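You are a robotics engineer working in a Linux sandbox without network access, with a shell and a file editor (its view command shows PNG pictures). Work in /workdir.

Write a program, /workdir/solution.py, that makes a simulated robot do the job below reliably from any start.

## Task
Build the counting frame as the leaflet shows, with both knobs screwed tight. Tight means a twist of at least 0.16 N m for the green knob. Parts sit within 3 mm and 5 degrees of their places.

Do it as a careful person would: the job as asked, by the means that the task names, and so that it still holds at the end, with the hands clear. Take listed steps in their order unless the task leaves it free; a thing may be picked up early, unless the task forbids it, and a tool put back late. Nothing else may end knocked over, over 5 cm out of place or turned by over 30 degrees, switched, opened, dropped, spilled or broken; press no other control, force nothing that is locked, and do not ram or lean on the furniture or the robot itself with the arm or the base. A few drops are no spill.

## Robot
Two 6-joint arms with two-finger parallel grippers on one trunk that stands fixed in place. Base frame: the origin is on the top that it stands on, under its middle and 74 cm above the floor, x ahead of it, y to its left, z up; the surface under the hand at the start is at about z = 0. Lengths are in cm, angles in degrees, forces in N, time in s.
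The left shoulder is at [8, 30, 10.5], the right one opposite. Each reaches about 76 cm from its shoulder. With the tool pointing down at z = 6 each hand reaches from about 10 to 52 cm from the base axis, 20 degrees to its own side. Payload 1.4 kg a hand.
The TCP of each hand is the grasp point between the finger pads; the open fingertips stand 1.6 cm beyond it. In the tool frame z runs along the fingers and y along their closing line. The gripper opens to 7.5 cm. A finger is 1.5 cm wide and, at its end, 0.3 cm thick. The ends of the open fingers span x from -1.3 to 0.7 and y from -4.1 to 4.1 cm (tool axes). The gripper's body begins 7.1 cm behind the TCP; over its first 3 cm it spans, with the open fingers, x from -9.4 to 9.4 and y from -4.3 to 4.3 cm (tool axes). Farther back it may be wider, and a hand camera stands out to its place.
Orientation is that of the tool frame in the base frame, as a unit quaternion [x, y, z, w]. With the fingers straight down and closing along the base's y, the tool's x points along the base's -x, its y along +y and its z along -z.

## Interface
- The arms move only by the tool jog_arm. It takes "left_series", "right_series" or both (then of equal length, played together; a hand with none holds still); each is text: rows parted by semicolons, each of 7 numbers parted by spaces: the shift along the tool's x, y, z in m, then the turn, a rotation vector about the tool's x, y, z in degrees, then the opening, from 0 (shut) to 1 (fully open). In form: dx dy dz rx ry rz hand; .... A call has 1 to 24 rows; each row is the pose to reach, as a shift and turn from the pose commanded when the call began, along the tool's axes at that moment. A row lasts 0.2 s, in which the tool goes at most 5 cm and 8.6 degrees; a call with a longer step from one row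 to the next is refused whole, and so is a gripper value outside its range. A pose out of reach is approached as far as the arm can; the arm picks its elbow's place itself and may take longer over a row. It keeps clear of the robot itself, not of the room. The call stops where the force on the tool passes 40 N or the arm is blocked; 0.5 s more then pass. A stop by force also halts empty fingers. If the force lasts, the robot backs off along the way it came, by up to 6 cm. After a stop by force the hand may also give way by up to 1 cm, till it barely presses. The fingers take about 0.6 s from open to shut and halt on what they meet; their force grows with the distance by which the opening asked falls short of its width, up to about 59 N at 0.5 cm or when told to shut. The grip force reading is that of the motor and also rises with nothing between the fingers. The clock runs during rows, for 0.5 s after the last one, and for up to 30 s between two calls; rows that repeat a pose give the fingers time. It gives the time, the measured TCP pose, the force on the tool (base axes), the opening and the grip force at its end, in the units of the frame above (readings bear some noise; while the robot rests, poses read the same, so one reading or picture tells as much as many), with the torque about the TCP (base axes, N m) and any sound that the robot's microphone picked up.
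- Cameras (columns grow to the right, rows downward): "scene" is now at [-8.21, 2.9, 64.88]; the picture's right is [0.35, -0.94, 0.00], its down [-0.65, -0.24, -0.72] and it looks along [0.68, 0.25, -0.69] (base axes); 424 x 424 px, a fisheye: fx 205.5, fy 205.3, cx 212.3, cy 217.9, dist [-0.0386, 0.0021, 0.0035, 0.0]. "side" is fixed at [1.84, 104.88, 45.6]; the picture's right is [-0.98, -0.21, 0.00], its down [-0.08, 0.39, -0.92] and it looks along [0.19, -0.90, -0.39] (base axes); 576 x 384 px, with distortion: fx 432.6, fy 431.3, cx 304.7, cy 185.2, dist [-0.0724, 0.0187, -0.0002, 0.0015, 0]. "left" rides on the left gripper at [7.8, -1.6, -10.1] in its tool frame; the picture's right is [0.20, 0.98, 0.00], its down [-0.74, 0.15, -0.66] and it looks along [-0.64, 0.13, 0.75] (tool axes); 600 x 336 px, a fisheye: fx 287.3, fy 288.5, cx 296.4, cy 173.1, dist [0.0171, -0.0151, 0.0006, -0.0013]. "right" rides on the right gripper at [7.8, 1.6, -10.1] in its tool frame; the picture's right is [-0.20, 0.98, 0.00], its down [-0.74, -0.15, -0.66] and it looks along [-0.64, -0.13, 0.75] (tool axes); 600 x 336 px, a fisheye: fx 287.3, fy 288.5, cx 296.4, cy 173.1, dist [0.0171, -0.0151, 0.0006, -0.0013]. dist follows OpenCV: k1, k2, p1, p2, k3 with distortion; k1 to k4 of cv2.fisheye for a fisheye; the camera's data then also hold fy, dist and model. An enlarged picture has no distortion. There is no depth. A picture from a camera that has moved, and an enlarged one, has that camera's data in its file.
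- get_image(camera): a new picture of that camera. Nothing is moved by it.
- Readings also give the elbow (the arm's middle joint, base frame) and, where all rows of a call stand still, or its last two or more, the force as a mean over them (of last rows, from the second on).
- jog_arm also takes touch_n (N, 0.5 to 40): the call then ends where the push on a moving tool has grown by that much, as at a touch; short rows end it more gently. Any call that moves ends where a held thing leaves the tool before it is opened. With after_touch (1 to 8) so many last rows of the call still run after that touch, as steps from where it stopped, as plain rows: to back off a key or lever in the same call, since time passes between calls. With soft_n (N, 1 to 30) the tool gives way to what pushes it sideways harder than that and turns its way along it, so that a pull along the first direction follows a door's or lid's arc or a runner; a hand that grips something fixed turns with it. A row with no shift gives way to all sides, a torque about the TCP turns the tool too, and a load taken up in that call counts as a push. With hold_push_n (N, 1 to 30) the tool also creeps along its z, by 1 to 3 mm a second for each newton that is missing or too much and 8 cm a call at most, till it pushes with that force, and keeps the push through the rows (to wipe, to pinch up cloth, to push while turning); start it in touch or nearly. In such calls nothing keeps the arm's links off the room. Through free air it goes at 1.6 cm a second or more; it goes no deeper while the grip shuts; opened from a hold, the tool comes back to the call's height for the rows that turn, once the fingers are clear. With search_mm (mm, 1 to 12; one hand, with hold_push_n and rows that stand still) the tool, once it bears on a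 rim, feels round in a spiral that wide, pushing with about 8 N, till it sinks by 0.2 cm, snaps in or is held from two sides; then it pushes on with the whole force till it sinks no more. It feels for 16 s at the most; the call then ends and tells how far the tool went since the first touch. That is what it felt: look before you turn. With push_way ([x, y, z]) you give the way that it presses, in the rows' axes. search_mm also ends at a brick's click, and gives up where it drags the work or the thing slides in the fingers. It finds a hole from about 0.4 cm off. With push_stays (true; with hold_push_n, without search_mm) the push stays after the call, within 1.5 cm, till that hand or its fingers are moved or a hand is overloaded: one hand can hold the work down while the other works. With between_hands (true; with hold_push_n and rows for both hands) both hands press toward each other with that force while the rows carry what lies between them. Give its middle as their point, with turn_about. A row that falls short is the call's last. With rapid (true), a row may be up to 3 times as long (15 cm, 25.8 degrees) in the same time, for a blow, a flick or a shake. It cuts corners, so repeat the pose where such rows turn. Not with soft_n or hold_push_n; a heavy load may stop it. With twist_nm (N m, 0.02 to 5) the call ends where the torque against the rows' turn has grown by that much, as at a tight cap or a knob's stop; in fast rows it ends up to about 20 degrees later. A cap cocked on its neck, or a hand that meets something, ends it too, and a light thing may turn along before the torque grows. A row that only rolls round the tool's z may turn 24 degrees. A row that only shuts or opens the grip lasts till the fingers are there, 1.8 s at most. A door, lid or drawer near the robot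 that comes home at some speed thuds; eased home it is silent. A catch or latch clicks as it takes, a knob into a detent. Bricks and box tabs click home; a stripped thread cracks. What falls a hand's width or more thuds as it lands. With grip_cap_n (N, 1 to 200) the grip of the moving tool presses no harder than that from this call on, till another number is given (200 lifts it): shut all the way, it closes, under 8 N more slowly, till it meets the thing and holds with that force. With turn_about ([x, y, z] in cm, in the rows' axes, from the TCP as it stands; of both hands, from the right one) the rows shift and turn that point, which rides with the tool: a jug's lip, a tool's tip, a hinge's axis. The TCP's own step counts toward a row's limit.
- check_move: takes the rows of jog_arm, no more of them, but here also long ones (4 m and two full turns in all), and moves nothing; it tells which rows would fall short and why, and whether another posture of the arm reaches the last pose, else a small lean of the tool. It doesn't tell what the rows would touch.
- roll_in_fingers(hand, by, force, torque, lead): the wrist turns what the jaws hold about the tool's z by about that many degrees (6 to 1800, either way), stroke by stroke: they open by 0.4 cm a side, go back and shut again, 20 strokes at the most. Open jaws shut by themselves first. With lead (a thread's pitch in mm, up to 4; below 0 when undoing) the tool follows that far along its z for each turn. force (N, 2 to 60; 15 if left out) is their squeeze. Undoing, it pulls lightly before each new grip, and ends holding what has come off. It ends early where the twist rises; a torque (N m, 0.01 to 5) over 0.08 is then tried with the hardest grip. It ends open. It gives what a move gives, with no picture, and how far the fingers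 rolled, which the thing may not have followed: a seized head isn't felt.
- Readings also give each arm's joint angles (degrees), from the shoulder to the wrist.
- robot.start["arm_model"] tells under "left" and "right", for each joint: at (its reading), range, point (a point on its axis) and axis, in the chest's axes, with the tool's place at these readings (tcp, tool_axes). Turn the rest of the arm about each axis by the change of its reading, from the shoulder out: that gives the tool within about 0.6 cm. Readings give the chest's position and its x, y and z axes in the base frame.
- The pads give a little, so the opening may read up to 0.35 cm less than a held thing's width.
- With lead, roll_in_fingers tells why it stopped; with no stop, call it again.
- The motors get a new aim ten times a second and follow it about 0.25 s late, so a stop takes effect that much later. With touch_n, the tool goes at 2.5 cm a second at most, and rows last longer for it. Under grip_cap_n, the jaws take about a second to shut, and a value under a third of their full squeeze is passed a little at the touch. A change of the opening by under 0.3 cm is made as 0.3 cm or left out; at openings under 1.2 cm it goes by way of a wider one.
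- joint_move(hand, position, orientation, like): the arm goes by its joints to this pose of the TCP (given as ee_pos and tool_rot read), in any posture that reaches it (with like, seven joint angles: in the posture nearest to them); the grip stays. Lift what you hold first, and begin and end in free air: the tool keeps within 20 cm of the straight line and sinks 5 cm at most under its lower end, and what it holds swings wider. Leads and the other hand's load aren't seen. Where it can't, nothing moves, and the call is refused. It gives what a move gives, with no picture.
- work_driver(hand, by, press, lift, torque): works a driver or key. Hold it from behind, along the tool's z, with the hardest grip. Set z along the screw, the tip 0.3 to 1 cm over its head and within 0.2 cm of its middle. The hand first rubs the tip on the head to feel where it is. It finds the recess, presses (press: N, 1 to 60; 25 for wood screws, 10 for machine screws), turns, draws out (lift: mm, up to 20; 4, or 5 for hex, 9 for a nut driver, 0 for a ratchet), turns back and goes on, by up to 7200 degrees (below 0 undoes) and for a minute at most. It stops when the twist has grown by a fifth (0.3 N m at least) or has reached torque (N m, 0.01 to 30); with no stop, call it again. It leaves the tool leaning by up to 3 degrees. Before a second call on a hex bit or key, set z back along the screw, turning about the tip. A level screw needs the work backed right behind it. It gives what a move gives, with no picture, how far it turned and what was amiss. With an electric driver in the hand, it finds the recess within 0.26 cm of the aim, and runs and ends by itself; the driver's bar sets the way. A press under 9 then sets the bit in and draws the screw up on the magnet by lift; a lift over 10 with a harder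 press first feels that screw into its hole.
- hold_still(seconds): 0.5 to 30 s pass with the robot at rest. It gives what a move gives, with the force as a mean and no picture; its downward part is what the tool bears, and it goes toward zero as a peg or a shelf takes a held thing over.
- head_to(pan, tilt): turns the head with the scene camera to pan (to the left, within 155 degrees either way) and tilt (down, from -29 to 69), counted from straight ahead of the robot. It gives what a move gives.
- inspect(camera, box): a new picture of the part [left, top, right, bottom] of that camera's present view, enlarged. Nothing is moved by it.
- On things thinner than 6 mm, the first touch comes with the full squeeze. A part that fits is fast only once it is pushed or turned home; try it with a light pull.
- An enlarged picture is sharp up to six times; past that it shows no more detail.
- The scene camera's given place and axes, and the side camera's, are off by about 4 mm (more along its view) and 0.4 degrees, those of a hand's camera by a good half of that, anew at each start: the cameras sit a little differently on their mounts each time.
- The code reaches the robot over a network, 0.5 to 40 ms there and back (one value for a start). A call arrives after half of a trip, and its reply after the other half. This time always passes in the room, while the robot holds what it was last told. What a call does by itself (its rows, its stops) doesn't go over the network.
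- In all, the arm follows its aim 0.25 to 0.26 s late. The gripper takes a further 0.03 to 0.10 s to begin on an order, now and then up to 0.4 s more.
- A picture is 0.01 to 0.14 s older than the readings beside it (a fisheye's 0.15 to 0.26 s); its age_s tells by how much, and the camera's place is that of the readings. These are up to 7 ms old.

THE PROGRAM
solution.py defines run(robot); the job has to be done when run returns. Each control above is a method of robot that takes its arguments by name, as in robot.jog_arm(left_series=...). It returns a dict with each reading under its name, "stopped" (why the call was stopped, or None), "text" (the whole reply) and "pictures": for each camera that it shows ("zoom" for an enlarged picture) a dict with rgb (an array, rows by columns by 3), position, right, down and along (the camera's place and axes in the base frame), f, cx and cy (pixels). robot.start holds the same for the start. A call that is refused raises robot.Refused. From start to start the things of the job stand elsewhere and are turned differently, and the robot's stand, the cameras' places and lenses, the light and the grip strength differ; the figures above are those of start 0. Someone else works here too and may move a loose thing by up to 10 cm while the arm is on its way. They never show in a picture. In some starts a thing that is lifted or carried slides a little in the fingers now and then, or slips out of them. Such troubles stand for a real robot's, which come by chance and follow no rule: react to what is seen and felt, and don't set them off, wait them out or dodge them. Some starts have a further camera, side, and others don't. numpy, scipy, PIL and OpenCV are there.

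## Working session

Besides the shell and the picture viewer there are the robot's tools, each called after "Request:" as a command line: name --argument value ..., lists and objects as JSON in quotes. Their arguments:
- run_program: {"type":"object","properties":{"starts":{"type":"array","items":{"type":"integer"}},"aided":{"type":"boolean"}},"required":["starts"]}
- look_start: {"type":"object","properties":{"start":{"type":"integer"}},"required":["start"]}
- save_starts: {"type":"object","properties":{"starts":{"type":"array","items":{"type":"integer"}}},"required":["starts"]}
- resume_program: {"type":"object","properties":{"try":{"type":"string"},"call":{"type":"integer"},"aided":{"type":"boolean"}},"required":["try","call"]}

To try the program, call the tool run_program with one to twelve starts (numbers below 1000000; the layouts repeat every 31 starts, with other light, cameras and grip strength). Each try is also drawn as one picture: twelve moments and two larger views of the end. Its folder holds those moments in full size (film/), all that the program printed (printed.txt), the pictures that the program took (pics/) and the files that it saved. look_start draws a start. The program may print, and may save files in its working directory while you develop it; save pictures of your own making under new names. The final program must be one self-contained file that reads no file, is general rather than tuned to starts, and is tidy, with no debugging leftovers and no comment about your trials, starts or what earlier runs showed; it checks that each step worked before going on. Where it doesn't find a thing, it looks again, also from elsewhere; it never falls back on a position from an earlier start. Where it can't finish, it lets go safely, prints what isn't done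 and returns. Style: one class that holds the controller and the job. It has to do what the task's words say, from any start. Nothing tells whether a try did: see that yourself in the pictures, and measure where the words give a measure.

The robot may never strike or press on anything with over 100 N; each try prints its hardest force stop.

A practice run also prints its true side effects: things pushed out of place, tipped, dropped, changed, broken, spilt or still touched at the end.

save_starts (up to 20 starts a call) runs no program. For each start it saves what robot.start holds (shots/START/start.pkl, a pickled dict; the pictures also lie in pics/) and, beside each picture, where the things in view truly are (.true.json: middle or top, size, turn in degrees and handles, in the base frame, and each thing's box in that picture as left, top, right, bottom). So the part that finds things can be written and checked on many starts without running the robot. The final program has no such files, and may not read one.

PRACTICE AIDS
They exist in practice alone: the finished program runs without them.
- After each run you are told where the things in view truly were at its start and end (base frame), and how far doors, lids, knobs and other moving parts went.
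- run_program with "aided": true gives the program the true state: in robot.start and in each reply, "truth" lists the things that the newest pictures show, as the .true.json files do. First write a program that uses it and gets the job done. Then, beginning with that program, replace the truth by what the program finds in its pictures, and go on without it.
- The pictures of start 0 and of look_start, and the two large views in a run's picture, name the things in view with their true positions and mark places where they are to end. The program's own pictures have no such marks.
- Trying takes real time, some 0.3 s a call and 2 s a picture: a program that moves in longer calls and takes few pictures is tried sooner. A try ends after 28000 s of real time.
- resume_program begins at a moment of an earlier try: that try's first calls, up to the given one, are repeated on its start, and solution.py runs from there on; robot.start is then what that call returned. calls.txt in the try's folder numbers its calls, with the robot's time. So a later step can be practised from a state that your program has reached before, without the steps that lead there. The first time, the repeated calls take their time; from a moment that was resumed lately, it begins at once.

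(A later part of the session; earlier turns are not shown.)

View /tmp/a.png

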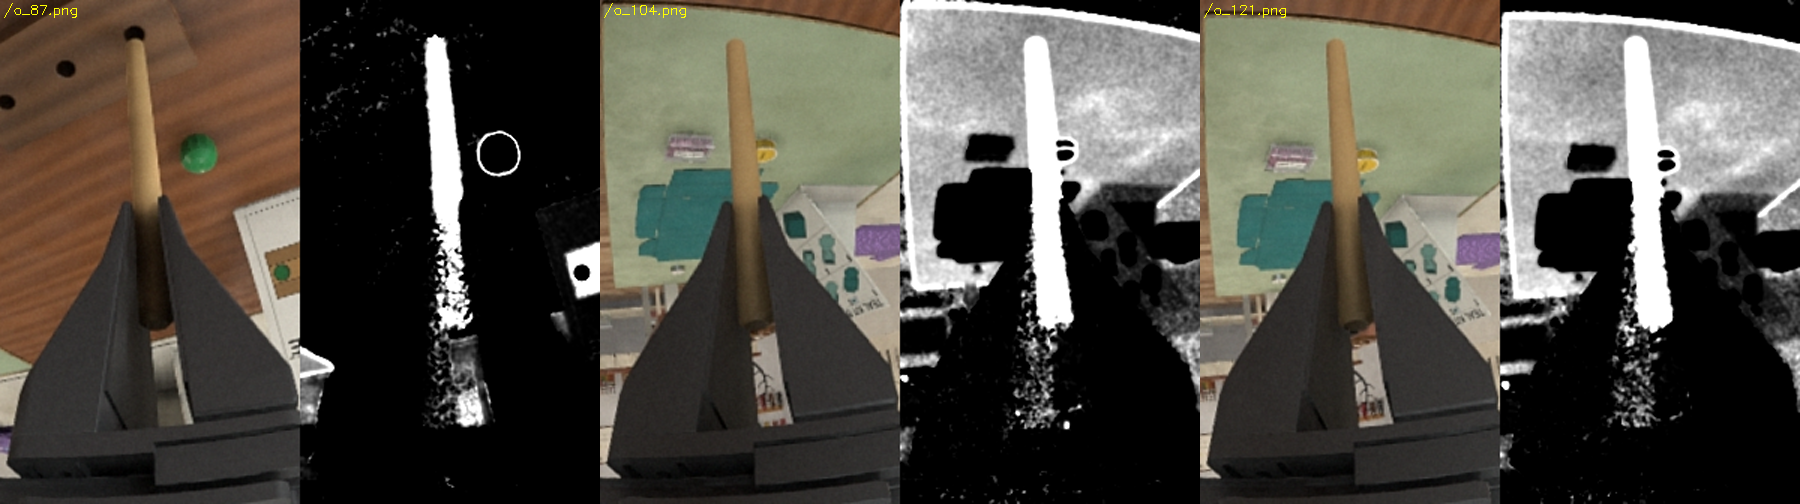

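```bash
cd /workdir; ls; wc -l src/*.py harness.py; cat src/a_head.py src/b_state.py
```

```text
__pycache__
ana.py
build.sh
core.py
core_b.py
core_c.py
core_d.py
core_old.py
dev.py
ed.py
fallback_031.py
final.sh
harness.py
kin.py
layouts.py
mont.py
pics
runs
shots
solution.py
src
start0
sw.sh
t1.py
t10.py
t11.py
t12.py
t13.py
t14.py
t15.py
t16.py
t17.py
t18.py
t19.py
t2.py
t20.py
t21.py
t22_knob.py
t23.py
t24.py
t25.py
t26.py
t27.py
t28.py
t3.py
t30.py
t31.py
t32.py
t33.py
t34.py
t35.py
t36.py
t37.py
t38.py
t39.py
t4.py
t40.py
t41.py
t5.py
t6.py
t7.py
t8.py
t9.py
vis0.py
   253 src/a_head.py
   230 src/b_state.py
   148 src/c_motion.py
   317 src/d_vision.py
   138 src/e_plan.py
   273 src/f_handle.py
   180 src/g_survey.py
   282 src/h_job.py
   164 harness.py
  1985 total
"""Builds the counting frame: three rods, nine beads, the top rail and two knobs.

One Kalman filter holds the poses of all parts together with the errors of the
arms and cameras. It is fed with the parts' outlines as the cameras see them,
and every grip and fit is steered by it.

Lengths are in cm, angles in degrees, and poses are 4 x 4 matrices.
"""
from itertools import permutations, product

import cv2
import numpy as np
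from scipy.sparse.csgraph import shortest_path
from scipy.spatial import ConvexHull
from scipy.spatial.transform import Rotation

HANDS = ('left', 'right')
JOINTS = [0, 1, 3, 4, 5, 6]             # the entries of a joint reading that move
UP = np.array([0.0, 0.0, 1.0])
FULL_OPENING = 7.5
SHOULDER = np.eye(6)[1]                 # the joint that lifts and lowers the whole arm
JOINT_MARGIN = np.array([4, 4, 4, 3.5, 8, 4])
SEAT = np.array([-0.25, 0.0, 0.9])      # where on the pads a part is held, in the tool's frame
PLAY = np.array([0.2, 0.15, 0.12, 0.15, 0.2, 0.25])     # by which a joint may differ from its reading from move to move
STIFFNESS = np.array([80, 80, 80, 10, 10, 10])          # of the joints, in N m to the radian
DELAY = np.array([0, 0, 0, 0.42, 0.42, 0.42])           # the rows by which the wrist's joints follow later than the others
FREE = np.inf
PARKED = np.array([-140.0, 15, 62, 80, 90, 0])          # swung back, out of the head's view of the table
WAITING = np.array([-65.0, 0, 62, 84, 90, 0])           # swung aside with a part, but still over the table
SLIDE = [0.4, 0.4, 0.4, 3, 3, 3]        # by which a part may slide and turn in the fingers
NUDGE = [1.2, 1.2, 0, 0, 0, 4]          # by which a thing may have been moved and still be followed
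CREEP = [0.1, 0.1, 0, 0, 0, 0.4]        # by which the base moves as it is worked on
LIFT = 3.2                              # by which a part is lifted clear of where it stood
BODY_BALLS = 19                         # of the balls that cover a hand, the first so many cover all but its fingers
CHART_STEP = 0.25                       # cm to a pixel on a plan of the table
MAST = np.array([(0, 0, 2, 5.5), (0, 0, 8, 4.5)] + [(-0.15 * z, 0, z, 3.0) for z in range(12, 50, 4)])    # as balls

# The parts. The base's x runs from the "2" hole to the "4" hole, with the digits on its -y side.
PLATE_TOP = 2.8
HOLE_FLOOR = 0.7
POST_X = 9.8
POST_TOP = 15.8
STUD_TOP = 18.6
ROD_LENGTH = 16.0
HOLDER_PITCH = 4.5
HOLDER_FLOOR = 0.5
HOLDER_TOP = 2.5
TRAY_FLOOR = 0.5
BEAD_HEIGHT = 2.6
BEAD_RADIUS = 1.6
THREADED = 1.7                          # how far a bead is led down its rod
RAIL_HEIGHT = 1.7
KNOB_HEIGHT = 2.4
THREAD_PITCH = 0.1
THREAD_ANGLE = 2160                     # through which a knob turns from its first thread to its seat
TIGHT = 0.26                            # N m over the idle reading: the task's 0.16, with a margin
KNOB_SEATED = POST_TOP + RAIL_HEIGHT + KNOB_HEIGHT / 2
KNOB_STARTED = KNOB_SEATED + THREAD_PITCH * THREAD_ANGLE / 360
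ROWS = (('red', 2, -5.0), ('yellow', 3, 0.0), ('blue', 4, 5.0))     # colour, beads, x of the hole
COLOURS = ('red', 'yellow', 'blue')
LACQUERS = COLOURS + ('green',)
PLACES = ([('rod', x, HOLE_FLOOR) for _, _, x in ROWS]               # kind, x and z, in the leaflet's order
          + [(colour, x, PLATE_TOP + (i + 0.5) * BEAD_HEIGHT) for colour, count, x in ROWS for i in range(count)]
          + [('rail', 0.0, POST_TOP)] + [('knob', x, KNOB_STARTED) for x in (-POST_X, POST_X)])


def unit(v):
    v = np.asarray(v, float)
    return v / (np.linalg.norm(v, axis=-1, keepdims=True) + 1e-12)


def turn(vector):
    """The rotation matrix of a rotation vector."""
    return Rotation.from_rotvec(vector, degrees=True).as_matrix()


def turn_vector(matrix):
    return Rotation.from_matrix(matrix).as_rotvec(degrees=True)


def pose(position=(0, 0, 0), rotation=np.eye(3)):
    position, rotation = np.asarray(position, float), np.asarray(rotation, float)
    result = np.zeros(np.broadcast_shapes(position.shape[:-1], rotation.shape[:-2]) + (4, 4))
    result[..., :3, :3], result[..., :3, 3], result[..., 3, 3] = rotation, position, 1
    return result


def upright(position, yaw=0.0):
    return pose(position, turn(np.multiply.outer(yaw, UP)))


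def inverse(frame):
    return np.linalg.inv(frame)


def carry(frame, points):
    """Points of a frame (or of each of several frames), given in its parent's."""
    points = np.asarray(points, float)
    origin = frame[..., :3, 3] if points.ndim == 1 else frame[..., None, :3, 3]
    return points @ np.swapaxes(frame[..., :3, :3], -1, -2) + origin


def heading(vector):
    return np.degrees(np.arctan2(vector[..., 1], vector[..., 0]))


def lean(frame):
    """The angle between a frame's z and the vertical."""
    return np.degrees(np.arccos(np.clip(frame[2, 2], -1, 1)))


def twists(frame):
    """The twists, as columns, of unit shifts along and unit turns about a frame's axes."""
    axes = frame[:3, :3]
    rate = np.radians(axes)
    return np.block([[axes, np.cross(frame[:3, 3], rate.T).T], [np.zeros((3, 3)), rate]])


def tool_rotation(azimuth, tilt):
    """Fingers down, then tilted outward toward the azimuth; they close on a level line."""
    azimuth, tilt = np.broadcast_arrays(azimuth, tilt)
    angles = np.stack([azimuth, -tilt], -1)
    return Rotation.from_euler('ZY', angles, degrees=True).as_matrix() @ np.diag([-1.0, 1.0, -1.0])


def solid(points, paint=None):
    """A convex solid. One with a paint is tracked by its outline; a flat one is a face of another, or a hole's mouth."""
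    points = np.array(points, float)
    planes = np.unique(ConvexHull(points).equations.round(4), axis=0)
    low, high = points.min(0), points.max(0)
    return dict(points=points, planes=planes, paint=paint, middle=(low + high) / 2, half=(high - low) / 2,
                flat=high[2] - low[2] < 0.05)


def block(half_x, half_y, foot, top, paint=None):
    return solid([(x, y, z) for x in (-half_x, half_x) for y in (-half_y, half_y) for z in (foot, top)], paint)


def lathe(profile, paint=None, x=0.0, sides=24):
    """A turned solid from its (radius, z) profile."""
    angles = np.linspace(0, 2 * np.pi, sides, endpoint=False)
    scale = 1 + (np.pi / sides) ** 2 / 3
    return solid([(x + scale * r * np.cos(a), scale * r * np.sin(a), z) for r, z in profile for a in angles], paint)


def finger(side):
    """A finger as two convex pieces, with its pad in the plane y = 0."""
    cuts = ((1.6, -0.65, 0.45, 0.0, 0.28), (-1.3, -2.9, 0.7, 0.04, 0.65),
            (-4.3, -5.2, 0.93, 0.1, 1.9), (-7.0, -7.3, 1.1, 0.15, 2.4))     # z, x range, y range
    rings = [[(x, side * y, z) for x in (x0, x1) for y in (y0, y1)] for z, x0, x1, y0, y1 in cuts]
    return [solid(rings[0] + rings[1], 'dark'), solid(rings[1] + rings[2] + rings[3])]


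def bead(paint):
    angles = np.linspace(-1, 1, 13) * np.arcsin(BEAD_HEIGHT / 2 / BEAD_RADIUS)
    return [lathe(BEAD_RADIUS * np.column_stack([np.cos(angles), np.sin(angles)]), paint)]


SHAPES = {
    'base': [block(11.8, 4.0, foot, PLATE_TOP, 'wood') for foot in (0, PLATE_TOP - 0.02)]
    + [lathe([(0.9, PLATE_TOP), (0.9, POST_TOP - 0.12), (0.78, POST_TOP)], 'wood', x) for x in (-POST_X, POST_X)]
    + [lathe([(0.29, POST_TOP), (0.29, STUD_TOP - 0.08), (0.22, STUD_TOP)], 'steel', x) for x in (-POST_X, POST_X)]
    + [lathe([(0.55, PLATE_TOP - 0.12), (0.55, PLATE_TOP - 0.1)], 'hole', x) for _, _, x in ROWS],
    'rod': [lathe([(0.35, 0), (0.5, 0.15), (0.5, ROD_LENGTH - 0.15), (0.35, ROD_LENGTH)], 'wood')],
    'rail': [block(11.8, 1.6, foot, RAIL_HEIGHT, 'wood') for foot in (0, RAIL_HEIGHT - 0.02)]
    + [lathe([(0.36, RAIL_HEIGHT - 0.12), (0.36, RAIL_HEIGHT - 0.1)], 'hole', x) for x in (-POST_X, POST_X)],
    'knob': [lathe([(0.88, -1.2), (1.25, -0.72), (1.37, 0.2), (1.23, 0.78), (0.77, 1.16), (0.3, 1.22)], 'green')],
    'red': bead('red'), 'yellow': bead('yellow'), 'blue': bead('blue'),
    'holder': [block(7.0, 3.3, 0, HOLDER_TOP)],
    'tray': [block(11.25, 11.25, 0, TRAY_FLOOR)],
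    'leaflet': [block(1.0, 22.0, 0, 31)],
    'finger+': finger(1), 'finger-': finger(-1),
    'palm': [solid([(x, y, z) for x in (-9, 0) for y in (-4.5, 4.5) for z in (-10, -6.9)])],
    'footing': [block(5, 5, 0, 0.5)] + [solid([(x, side * y, z) for x in (0.5, 10) for y in (19, 38) for z in (0, 0.3)])
                                        for side in (-1, 1)],
    'mount': [],
}


def lattice(xs, ys, zs):
    return np.array([(x, y, z) for x in xs for y in ys for z in zs], float)


def circle(radius, z, count):
    angles = np.linspace(0, 2 * np.pi, count, endpoint=False)
    return np.column_stack([radius * np.cos(angles), radius * np.sin(angles), np.full(count, z)])


def pattern(paint, rest, yaws, least, spread, inside, *outside):
    """What a thing looks like at rest on the table: points that show its paint, and points round it that do not.

    A find counts from the least fit on, and has the given spread.
    """
    outside = np.vstack(outside)
    weights = np.append(np.full(len(inside), 1 / len(inside)), np.full(len(outside), -1 / len(outside)))
    return dict(paint=paint, rest=rest, yaws=yaws, least=least, spread=spread,
                points=np.vstack([inside, outside]), weights=weights)


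def ball_pattern(paint, radius, height):
    return pattern(paint, pose(height * UP), [0], 0.5, [1, 1, 0, 0, 0, 0],
                   np.vstack([circle(0.75 * radius, height, 12), circle(0.45 * radius, height, 6)]),
                   circle(1.7 * radius, height, 12))


def base_pattern(*fitted):
    return pattern('wood', pose(), range(0, 180, 4), 0.3, [1, 1, 0, 0, 0, 3],
                   np.vstack([lattice(LENGTHWISE, [-3.5, 0, 3.5], [1.4]), lattice([-POST_X, POST_X], [0], [8, 11, 14]), *fitted]),
                   lattice(LENGTHWISE, [-5.8, 5.8], [1.4]), lattice([-13.6, 13.6], [-3, -1, 1, 3], [1.4]))


LEAFLET_REST = pose(rotation=turn([0, 30, 0]))
LENGTHWISE = np.linspace(-11, 11, 9)
PATTERNS = {
    'leaflet': pattern('white', LEAFLET_REST, range(-60, 61, 4), 0.6, [0] * 6,
                       carry(LEAFLET_REST, np.vstack([lattice([0], np.linspace(-20, 20, 9), [0.7, 2]), lattice([0], [-20.5, 20.5], [4, 7, 10, 13])])),
                       lattice([-1.5], np.linspace(-20, 20, 9), [0]), carry(LEAFLET_REST, lattice([0], [-23, 23], [1, 4, 7, 10]))),
    'base': base_pattern(), 'frame': base_pattern(lattice(LENGTHWISE, [-1, 0, 1], [POST_TOP + RAIL_HEIGHT])),
    'rail': pattern('wood', pose(), range(0, 180, 3), 0.7, [1, 1, 0, 0, 0, 3], lattice(LENGTHWISE, [-1.2, 1.2], [0.85]),
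                    lattice(LENGTHWISE, [-2.9, 2.9], [0.85]), lattice([-13.1, 13.1], [-1, 0, 1], [0.85])),
    'rod': pattern('wood', pose(HOLDER_FLOOR * UP), range(0, 360, 30), 0.75, [1, 1, 0, 2, 2, 0],
                   np.linspace([0, -0.2, 3.2], [0, 0.2, 15.8], 12),
                   lattice([0], [-1.4, 1.4], [4, 7, 10, 13, 16]), lattice([0], [0], [0, 0.8, 17.7, 18.5])),
    'knob': ball_pattern('green', 1.3, KNOB_HEIGHT / 2),
    **{colour: ball_pattern(colour, BEAD_RADIUS, TRAY_FLOOR + BEAD_HEIGHT / 2) for colour in COLOURS},
}
STOCK = {'leaflet': 1, 'base': 1, 'rail': 1, 'rod': 3, **{colour: count for colour, count, _ in ROWS}, 'knob': 2}


def grips(*holds):
    """Tool poses in a part's frame, each from the x and z of the spot held and the tool's tilt."""
    xs, zs, tilts = np.array(holds, float).T
    return pose(np.column_stack([xs, 0 * xs, zs]), tool_rotation(0, tilts)) @ pose(-SEAT)


# How each kind of part is handled: its width in the fingers, the opening to come with, its play on the base,
# the turns about its z that leave it the same, and the grips to choose from.
BALL_TILTS = (-35, -27, -15, 0, 8, 14, 20, 27, 35, 43)
HANDLING = {
    'base': dict(width=1.7, opening=4.0, spins=[0], grips=np.vstack([
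        upright([x, 0, 0], azimuth) @ grips((0, 12.5, 14), (0, 12.5, 26))
        for x in (-POST_X, POST_X) for azimuth in range(0, 360, 20)])),
    'rod': dict(width=0.9, opening=3.0, play=[0.03, 0.03, 0.03, 0.7, 0.7, 0], spins=range(0, 360, 15), grips=grips(
        (0, 14, 14), (0, 12.5, 8), (0, 12.5, 14), (0, 12.5, 20), (0, 11, 26), (0, 14, 26), (0, 12.5, 35))),
    'rail': dict(width=3.1, opening=5.2, play=[0.03, 0.03, 0.05, 0, 0, 0.2], spins=[0, 180],
                 grips=grips(*[(x, 1.3, tilt) for x in (0, -5, 5) for tilt in (14, 20, 27, 35, 43)])),
    'knob': dict(width=2.65, opening=4.6, play=[0.02, 0.02, 0.1, 0, 0, 0], spins=range(0, 360, 15),
                 grips=grips(*[(0, 0.2, tilt) for tilt in BALL_TILTS])),
    **{colour: dict(width=3.05, opening=4.8, play=[0.1, 0.1, 0.05, 0, 0, 0], spins=range(0, 360, 15),
                    grips=grips(*[(0, 0, tilt) for tilt in BALL_TILTS])) for colour in COLOURS},
}


class FrameBuilder:
    """The controller and the job."""

    def __init__(self, robot):
        self.robot = robot
        self.random = np.random.default_rng(0)
        self.cov = np.zeros((0, 0))     # of all errors that the filter estimates
        self.slots = {}                 # where a thing's errors are in cov
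        self.things = {}                # name: kind, parent, pose in the parent's frame
        self.adrift = set()             # things in the filter that are being looked for anew
        self.tight = set()              # the x of each post whose knob is tight
        self.turned = {-POST_X: 0, POST_X: 0}       # how far the knob on each post has been turned
        self.setbacks = 0               # troubles since the last step that worked
        self.arms = {}
        self.lenses = {}
        self.head = np.eye(4)           # the scene camera's pose as the robot gives it
        self.reading = robot.start
        self.put('trunk', 'mount', np.eye(4), [0, 0, 0, 1.2, 1.5, 0])
        self.things['footing'] = dict(kind='footing', parent=None, pose=np.eye(4))
        for hand in HANDS:
            self.add_arm(hand)
        self.take_reading(robot.start)
        for eye in ('scene',) + HANDS:
            self.add_camera(eye)

    # ---- The estimated state -------------------------------------------------------------

    def reserve(self, name, spread):
        if name not in self.slots:
            self.slots[name] = len(self.cov) + np.arange(6)
            self.cov = np.pad(self.cov, (0, 6))
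        slot = self.slots[name]
        self.cov[slot, :] = self.cov[:, slot] = 0
        self.cov[slot, slot] = np.square(spread)

    def add_arm(self, hand):
        model = self.reading['arm_model'][hand]
        chest = np.array(self.reading['chest position'])
        axes, points = unit(np.array(model['axis'])[JOINTS]), np.array(model['point'])[JOINTS] + chest
        screws = np.zeros((6, 4, 4))
        screws[:, :3, :3] = np.cross(np.eye(3)[None], axes[:, None])
        screws[:, :3, 3] = np.cross(points, axes)
        tool = pose(np.array(model['tcp']) + chest, turn(turn_vector(np.array(model['tool_axes']).T)))
        limits = np.array(model['range'])[JOINTS]
        self.arms[hand] = dict(
            axes=axes, points=points, screws=screws, tool=tool, at=np.array(model['at'])[JOINTS],
            low=limits[:, 0] + JOINT_MARGIN, high=limits[:, 1] - JOINT_MARGIN,
            bias=np.zeros(6), play=np.zeros(6), angles=np.array(model['at'])[JOINTS],
            command=self.read_pose(hand), way=np.zeros(6), trim=np.zeros(6), opening=FULL_OPENING, held=None,
            engaged=False)
        self.put(hand + ' mount', 'mount', np.eye(4), [2, 2, 2, 0.3, 0.3, 0.2], 'trunk')
        self.reserve((hand, 'bias'), [0.8, 1.0, 1.0, 2.5, 2.0, 2.0])
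        self.reserve((hand, 'play'), PLAY)
        self.pin(hand, [0, 0, 0], None, tool[:3, 3], [0.4] * 3)         # in sum, the errors shift the TCP but little
        for kind in ('finger+', 'finger-', 'palm'):
            self.things[f'{hand} {kind}'] = dict(kind=kind, parent=hand, pose=np.eye(4))

    def add_camera(self, eye):
        view = self.make_view(eye, self.robot.start['pictures'][eye])
        self.lenses[eye] = {key: view[key] for key in ('focal', 'centre', 'fisheye', 'size', 'tint')}
        if eye == 'scene':
            self.head = view['given']
            self.put(eye + ' eye', 'mount', np.eye(4), [0.3, 0.3, 0.5, 0.35, 0.35, 0.35], 'head')
        else:
            mount = self.arms[eye]['mount'] = inverse(self.motor_pose(eye, self.arms[eye]['angles'])) @ view['given']
            self.put(eye + ' eye', 'mount', mount, [0.17, 0.17, 0.25, 0.2, 0.2, 0.2], eye)

    def put(self, name, kind, local, spread, parent=None):
        """Enters a thing anew, with the spread of its shift and turn in its own axes."""
        self.things[name] = dict(kind=kind, parent=parent, pose=local)
        self.reserve(name, spread)

    def loosen(self, name, spread, frame=None):
        """Lets a thing have shifted and turned by about so much, in its own or another frame."""
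        own = self.where(name)
        link = np.linalg.solve(twists(own), twists(own if frame is None else frame)) * spread
        self.cov[np.ix_(self.slots[name], self.slots[name])] += link @ link.T

    def where(self, name):
        """The estimated true pose of a thing or of a hand's TCP."""
        if name is None:
            return np.eye(4)
        if name == 'head':
            return self.head
        if name in HANDS:
            return self.tool_pose(name, self.true_angles(name))
        thing = self.things[name]
        return self.where(thing['parent']) @ thing['pose']

    def true_angles(self, hand):
        arm = self.arms[hand]
        return arm['angles'] + arm['bias'] + arm['play']

    def sway(self, name):
        """The twist that each of the filter's errors gives to a thing."""
        result = np.zeros((6, len(self.cov)))
        if name in HANDS:
            result = self.sway(name + ' mount')
            axes, points = self.joint_axes(name, self.chain(name, self.true_angles(name)))
            for part in ('bias', 'play'):
                result[:, self.slots[name, part]] = np.radians(np.hstack([np.cross(points, axes), axes]).T)
        elif name in self.things:
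            result = self.sway(self.things[name]['parent'])
            if name in self.slots:
                result[:, self.slots[name]] = twists(self.where(name))
        return result

    def correct(self, errors):
        for name, slot in self.slots.items():
            step = errors[slot]
            if name in self.things:
                self.things[name]['pose'] = self.things[name]['pose'] @ pose(step[:3], turn(step[3:]))
            elif name[0] in HANDS:
                self.arms[name[0]][name[1]] = self.arms[name[0]][name[1]] + step

    def attach(self, name, parent):
        """From now on a thing moves with another."""
        own = self.where(name)
        link = np.eye(len(self.cov))
        link[self.slots[name]] = np.linalg.solve(twists(own), self.sway(name) - self.sway(parent))
        self.cov = link @ self.cov @ link.T
        self.things[name].update(parent=parent, pose=inverse(self.where(parent)) @ own)

    def pin(self, name, point, other, place, spread):
        """Tells the filter that a point of a thing lies at a place of another, along the axes given a spread."""
        frame, point = self.where(other), carry(self.where(name), point)
        known = np.isfinite(spread)
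        sway = self.sway(name) - self.sway(other)
        rates = (frame[:3, :3].T @ (sway[:3] + np.cross(sway[3:].T, point).T))[known]
        gain = self.cov @ rates.T @ np.linalg.inv(rates @ self.cov @ rates.T + np.diag(np.square(spread)[known]))
        self.correct(gain @ (place - carry(inverse(frame), point))[known])
        self.cov -= gain @ rates @ self.cov

    def doubt(self, name, other, point):
        """The spread, along x, y and z, of one thing's place against another's at a point."""
        sway = self.sway(name) - self.sway(other)
        shift = sway[:3] + np.cross(sway[3:].T, point).T
        return np.sqrt(np.abs(np.diag(shift @ self.cov @ shift.T)))

    def named(self, *kinds):
        return [name for name, thing in self.things.items() if thing['kind'] in kinds]

    def loose(self, *kinds):
        return [name for name in self.named(*kinds) if self.things[name]['parent'] != 'base']

    def fitted(self, *kinds, x=None):
        """The parts of some kinds, or of any, that are on the base; with an x, those at that hole or post."""
        return [name for name in self.named(*(kinds or HANDLING)) if self.things[name]['parent'] == 'base'
                and (x is None or abs(self.things[name]['pose'][0, 3] - x) < 2)]

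    def vacant(self):
        """The places on the base that are still empty."""
        return [(kind, x, z) for kind, x, z in PLACES
                if all(abs(self.things[name]['pose'][2, 3] - z) > 1.2 for name in self.fitted(kind, x=x))]

    def put_on_base(self, name, kind, x, z):
        self.put(name, kind, pose([x, 0, z]), HANDLING[kind]['play'], 'base')

    def spare_name(self, kind):
        if STOCK[kind] == 1:
            return kind
        return next(name for name in (f'{kind} {i + 1}' for i in range(STOCK[kind])) if name not in self.things)

    def carrying(self):
        return any(arm['held'] for arm in self.arms.values())

    def snapshot(self):
        return (self.cov.copy(), {name: dict(thing) for name, thing in self.things.items()},
                {hand: (arm['bias'], arm['play']) for hand, arm in self.arms.items()})

    def restore(self, snapshot):
        self.cov, self.things = snapshot[0].copy(), {name: dict(thing) for name, thing in snapshot[1].items()}
        for hand, arm in self.arms.items():
            arm['bias'], arm['play'] = snapshot[2][hand]

    # ---- Kinematics ----------------------------------------------------------------------

    def chain(self, hand, angles):
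        """How each link has moved from its pose in the arm's model."""
        arm = self.arms[hand]
        change = np.radians(angles - arm['at'])[..., None, None]
        links = np.eye(4) + np.sin(change) * arm['screws'] + (1 - np.cos(change)) * (arm['screws'] @ arm['screws'])
        links[..., 0, :, :] = self.where(hand + ' mount') @ links[..., 0, :, :]
        for i in range(1, 6):
            links[..., i, :, :] = links[..., i - 1, :, :] @ links[..., i, :, :]
        return links

    def joint_axes(self, hand, links):
        arm = self.arms[hand]
        rotations = links[..., :3, :3]
        return ((rotations @ arm['axes'][..., None])[..., 0],
                (rotations @ arm['points'][..., None])[..., 0] + links[..., :3, 3])

    def tool_pose(self, hand, angles):
        return self.chain(hand, angles)[..., 5, :, :] @ self.arms[hand]['tool']

    def motor_pose(self, hand, angles):
        """The tool pose that the robot reads, or is to be given, for its motors' angles."""
        return inverse(self.where(hand + ' mount')) @ self.tool_pose(hand, angles)

    def motor_angles(self, hand, reading, seed):
        return self.solve(hand, self.where(hand + ' mount') @ reading, seed)[0][0]

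    def solve(self, hand, poses, seed=None):
        """Joint angles for tool poses, and their distance from the joints' limits (below 0: out of reach)."""
        arm = self.arms[hand]
        poses = np.reshape(poses, (-1, 4, 4))
        if seed is None:
            bearing = heading(poses[:, :3, 3] - arm['points'][0])
            roll = (heading(poses[:, :3, 1]) - 90 - bearing + 180) % 360 - 180
            seed = np.tile([0.0, 10, 90, 60, 90, 0], (len(poses), 1))
            seed[:, 0], seed[:, 5] = bearing * arm['axes'][0, 2], roll * arm['axes'][5, 2]
        angles = np.array(np.broadcast_to(seed, (len(poses), 6)), float)
        weights = np.array([1, 1, 1, 20, 20, 20.0])
        for _ in range(30):
            links = self.chain(hand, angles)
            now = links[:, 5] @ arm['tool']
            axes, points = self.joint_axes(hand, links)
            error = weights * np.hstack([poses[:, :3, 3] - now[:, :3, 3], np.radians(
                turn_vector(poses[:, :3, :3] @ now[:, :3, :3].transpose(0, 2, 1)))])
            if np.abs(error).max() < 1e-3:
                break
            rates = weights * np.concatenate([np.cross(axes, now[:, None, :3, 3] - points), axes], 2)
            step = np.degrees(np.linalg.solve(rates @ rates.transpose(0, 2, 1) + 0.5 * np.eye(6),
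                                              rates @ error[..., None])[..., 0])
            angles += step * np.minimum(1, 25 / (np.abs(step).max(1, keepdims=True) + 1e-9))
        motors = angles - arm['bias']
        margin = np.minimum(motors - arm['low'], arm['high'] - motors).min(1)
        return angles, np.where(np.abs(error).max(1) < 0.02, margin, -99.0)
```

```bash
cd /workdir; cat src/c_motion.py
```

```text
    # ---- Motion --------------------------------------------------------------------------

    def read_pose(self, hand):
        return pose(self.reading[hand + '_ee_pos'], Rotation.from_quat(self.reading[hand + '_tool_rot']).as_matrix())

    def width(self, hand):
        return self.reading[hand + '_gripper_width']

    def take_reading(self, reply, moved=None):
        self.reading = reply
        for hand, arm in self.arms.items():
            # The TCP is read more finely than the joints, so it sets their last digit.
            coarse = np.array(reply[hand + '_joint angles'])[JOINTS]
            position = reply[hand + '_ee_pos']
            angles = self.motor_angles(hand, pose(position, self.motor_pose(hand, coarse)[:3, :3]), coarse)
            if hand == moved:
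                # A joint that has moved has taken up its play anew.
                kept = 0.94 * np.exp(-np.abs(angles - arm['angles']) / 8)
                slot = self.slots[hand, 'play']
                self.cov[slot, :] *= kept[:, None]
                self.cov[:, slot] *= kept
                self.cov[slot, slot] += PLAY ** 2 * (1 - kept ** 2)
                arm['play'] = arm['play'] * kept
            arm['angles'] = angles
            for kind, side in (('finger+', 0.5), ('finger-', -0.5)):
                self.things[f'{hand} {kind}']['pose'] = pose([0, side * self.width(hand), 0])

    def send(self, hand, commands, rest=1, **options):
        """Plays commanded tool poses as rows."""
        arm, poses = self.arms[hand], []
        for goal in commands:
            last = poses[-1] if poses else arm['command']
            step = inverse(last) @ goal
            shift, vector = step[:3, 3], turn_vector(step[:3, :3])
            count = int(max(np.linalg.norm(shift) / 4.8, np.linalg.norm(vector) / 8.3)) + 1
            poses += [last @ pose(shift * i / count, turn(vector * i / count)) for i in range(1, count + 1)]
        poses += [poses[-1]] * rest
        while poses:
            steps = inverse(arm['command']) @ np.array(poses[:24])
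            vectors = turn_vector(steps[:, :3, :3])
            count = int(np.argmax(np.append(np.linalg.norm(vectors, axis=1) > 150, True)))
            rows = np.column_stack([steps[:, :3, 3] / 100, vectors, np.full(len(steps), arm['opening'] / FULL_OPENING)])
            text = '; '.join(' '.join(f'{value:.6f}' for value in row) for row in rows[:count])
            reply = self.robot.jog_arm(**{hand + '_series': text}, **options)
            self.take_reading(reply, hand)
            arm['command'], poses = poses[count - 1], poses[count:]
            cut_short = reply['stopped'] or 'out of reach' in reply['text']
            if cut_short:
                self.halt(hand)
            self.check_load(hand)
            if cut_short:
                raise RuntimeError(f'the {hand} hand was stopped')

    def halt(self, hand):
        """Commands the pose that the hand has. Rows count from the commanded pose, and a stop leaves that in doubt."""
        self.arms[hand].update(command=self.read_pose(hand), way=np.zeros(6))
        position, orientation, angles = (self.reading[f'{hand}_{key}'] for key in ('ee_pos', 'tool_rot', 'joint angles'))
        self.take_reading(self.robot.joint_move(hand=hand, position=position, orientation=orientation, like=angles), hand)

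    def check_load(self, hand):
        name = self.arms[hand]['held']
        if name and self.width(hand) < 0.6 * HANDLING[self.things[name]['kind']]['width']:
            self.release(hand)
            raise RuntimeError(f'the {name} has slipped out of the {hand} hand')

    def friction(self, hand, angles, push=0):
        """By how much each joint trails its command, and how far it gives under the arm's weight and a downward push."""
        links = self.chain(hand, angles)
        axes, points = self.joint_axes(hand, links)
        reach = ((points[2] + points[3]) / 2 - points[1]) @ np.cross(axes[1], UP)
        torques = -push * np.cross(axes, carry(links[5] @ self.arms[hand]['tool'], SEAT) - points)[:, 2] / 100
        return (np.array([0.41, 0.43 + 0.042 * abs(reach), 0.94, 0.93, 0.82, 0.76]),
                np.array([0, -0.01 * reach, -0.2, 0, -0.05, 0]) + self.arms[hand]['trim'] + np.degrees(torques / STIFFNESS))

    def follow(self, hand, path, ease=False, push=0, **options):
        """Moves through true joint angles, pushing down with a force; each command leads its joint by its lag."""
        arm = self.arms[hand]
        path = np.vstack([arm['angles'], np.reshape(path, (-1, 6)) - arm['bias'] - arm['play']])
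        if ease:
            path = np.vstack([path[:-1], path[-2] + np.outer([0.5, 0.8, 0.95, 1], path[-1] - path[-2])])
        mark, commands = arm['angles'].copy(), []
        for angles in path[1:]:
            moved = np.abs(angles - mark) > 0.15
            arm['way'], mark = np.where(moved, np.sign(angles - mark), arm['way']), np.where(moved, angles, mark)
            lag, sag = self.friction(hand, angles, push)
            commands.append(angles + sag + arm['way'] * lag)
        steps = np.diff(np.vstack([path, path[-1]]), axis=0)
        commands = np.vstack([commands + DELAY * (steps[:-1] + steps[1:]) / 2, commands[-1]])
        self.send(hand, self.motor_pose(hand, commands), 0, **options)

    def levers(self, hand, point):
        """How far a point that the hand carries goes for a degree of each joint."""
        axes, points = self.joint_axes(hand, self.chain(hand, self.true_angles(hand)))
        return np.radians(np.cross(axes, point - points))

    def astray(self, hand, posture, points):
        """How far carried points are off the arc on which the shoulder takes them to a posture."""
        error = (posture - self.true_angles(hand)) * (1 - SHOULDER)
        return max(np.linalg.norm(np.cross(error @ levers, unit(levers[1])))
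                   for levers in (self.levers(hand, point) for point in points))

    def settle(self, hand, posture, points, within):
        """Rocks all joints but the shoulder into a posture with a dying swing, which friction cannot hold up."""
        arm = self.arms[hand]
        levers = self.levers(hand, np.mean(points, axis=0))
        signs = np.array([1, 0, 1, -1, -np.sign(levers[0] @ levers[4]), 1])
        swing = np.append(np.linspace(3.2, 0.9, 12) * (-1.0) ** np.arange(12), 0)
        start = arm['angles']
        for _ in range(4):
            if self.astray(hand, posture, points) < within and not arm['way'].any():
                break
            wanted = np.where(SHOULDER, start, posture - arm['bias'] - arm['play'])
            lag, sag = self.friction(hand, wanted)
            arm['way'] = np.zeros(6)
            self.send(hand, self.motor_pose(hand, wanted + sag + np.outer(swing, signs * lag)), 0)
            arm['trim'] = np.clip(arm['trim'] + 0.6 * (wanted - arm['angles']) * (1 - SHOULDER), -0.5, 0.5)

    def nod(self, hand, angle):
        """Turns the shoulder alone to a true angle. Returns how far short of it the TCP has stopped, downward."""
        arm = self.arms[hand]
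        command = self.motor_angles(hand, arm['command'], arm['angles'])
        change = angle - self.true_angles(hand)[1]
        lag, sag = self.friction(hand, arm['angles'])
        lever = np.linalg.norm(self.levers(hand, self.where(hand)[:3, 3])[1])
        commands = np.tile(command, (int(abs(change) * lever / 0.4) + 1, 1))
        commands[:, 1] = arm['angles'][1] + sag[1] + np.sign(change) * lag[1] + np.linspace(0, change, len(commands) + 1)[1:]
        self.send(hand, self.motor_pose(hand, commands))
        return (angle - self.true_angles(hand)[1]) * lever

    def line(self, hand, goal, step):
        """True joint angles along the straight way from here to a tool pose."""
        start = self.where(hand)
        shift, vector = goal[:3, 3] - start[:3, 3], turn_vector(goal[:3, :3] @ start[:3, :3].T)
        count = int(max(np.linalg.norm(shift) / step, np.linalg.norm(vector) / (3 * step))) + 1
        part = np.arange(1, count + 1)[:, None] / count
        poses = pose(start[:3, 3] + part * shift, turn(part * vector) @ start[:3, :3])
        path, margins = self.solve(hand, poses, self.true_angles(hand))
        if margins.min() < -2.5:
            raise RuntimeError(f'the {hand} hand cannot reach {goal[:3, 3].round(1)}')
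        return path

    def glide(self, hand, goal, step=0.8):
        self.follow(hand, self.line(hand, goal, step))

    def set_opening(self, hand, opening):
        self.arms[hand]['opening'] = opening
        self.send(hand, [self.arms[hand]['command']], 0)
```

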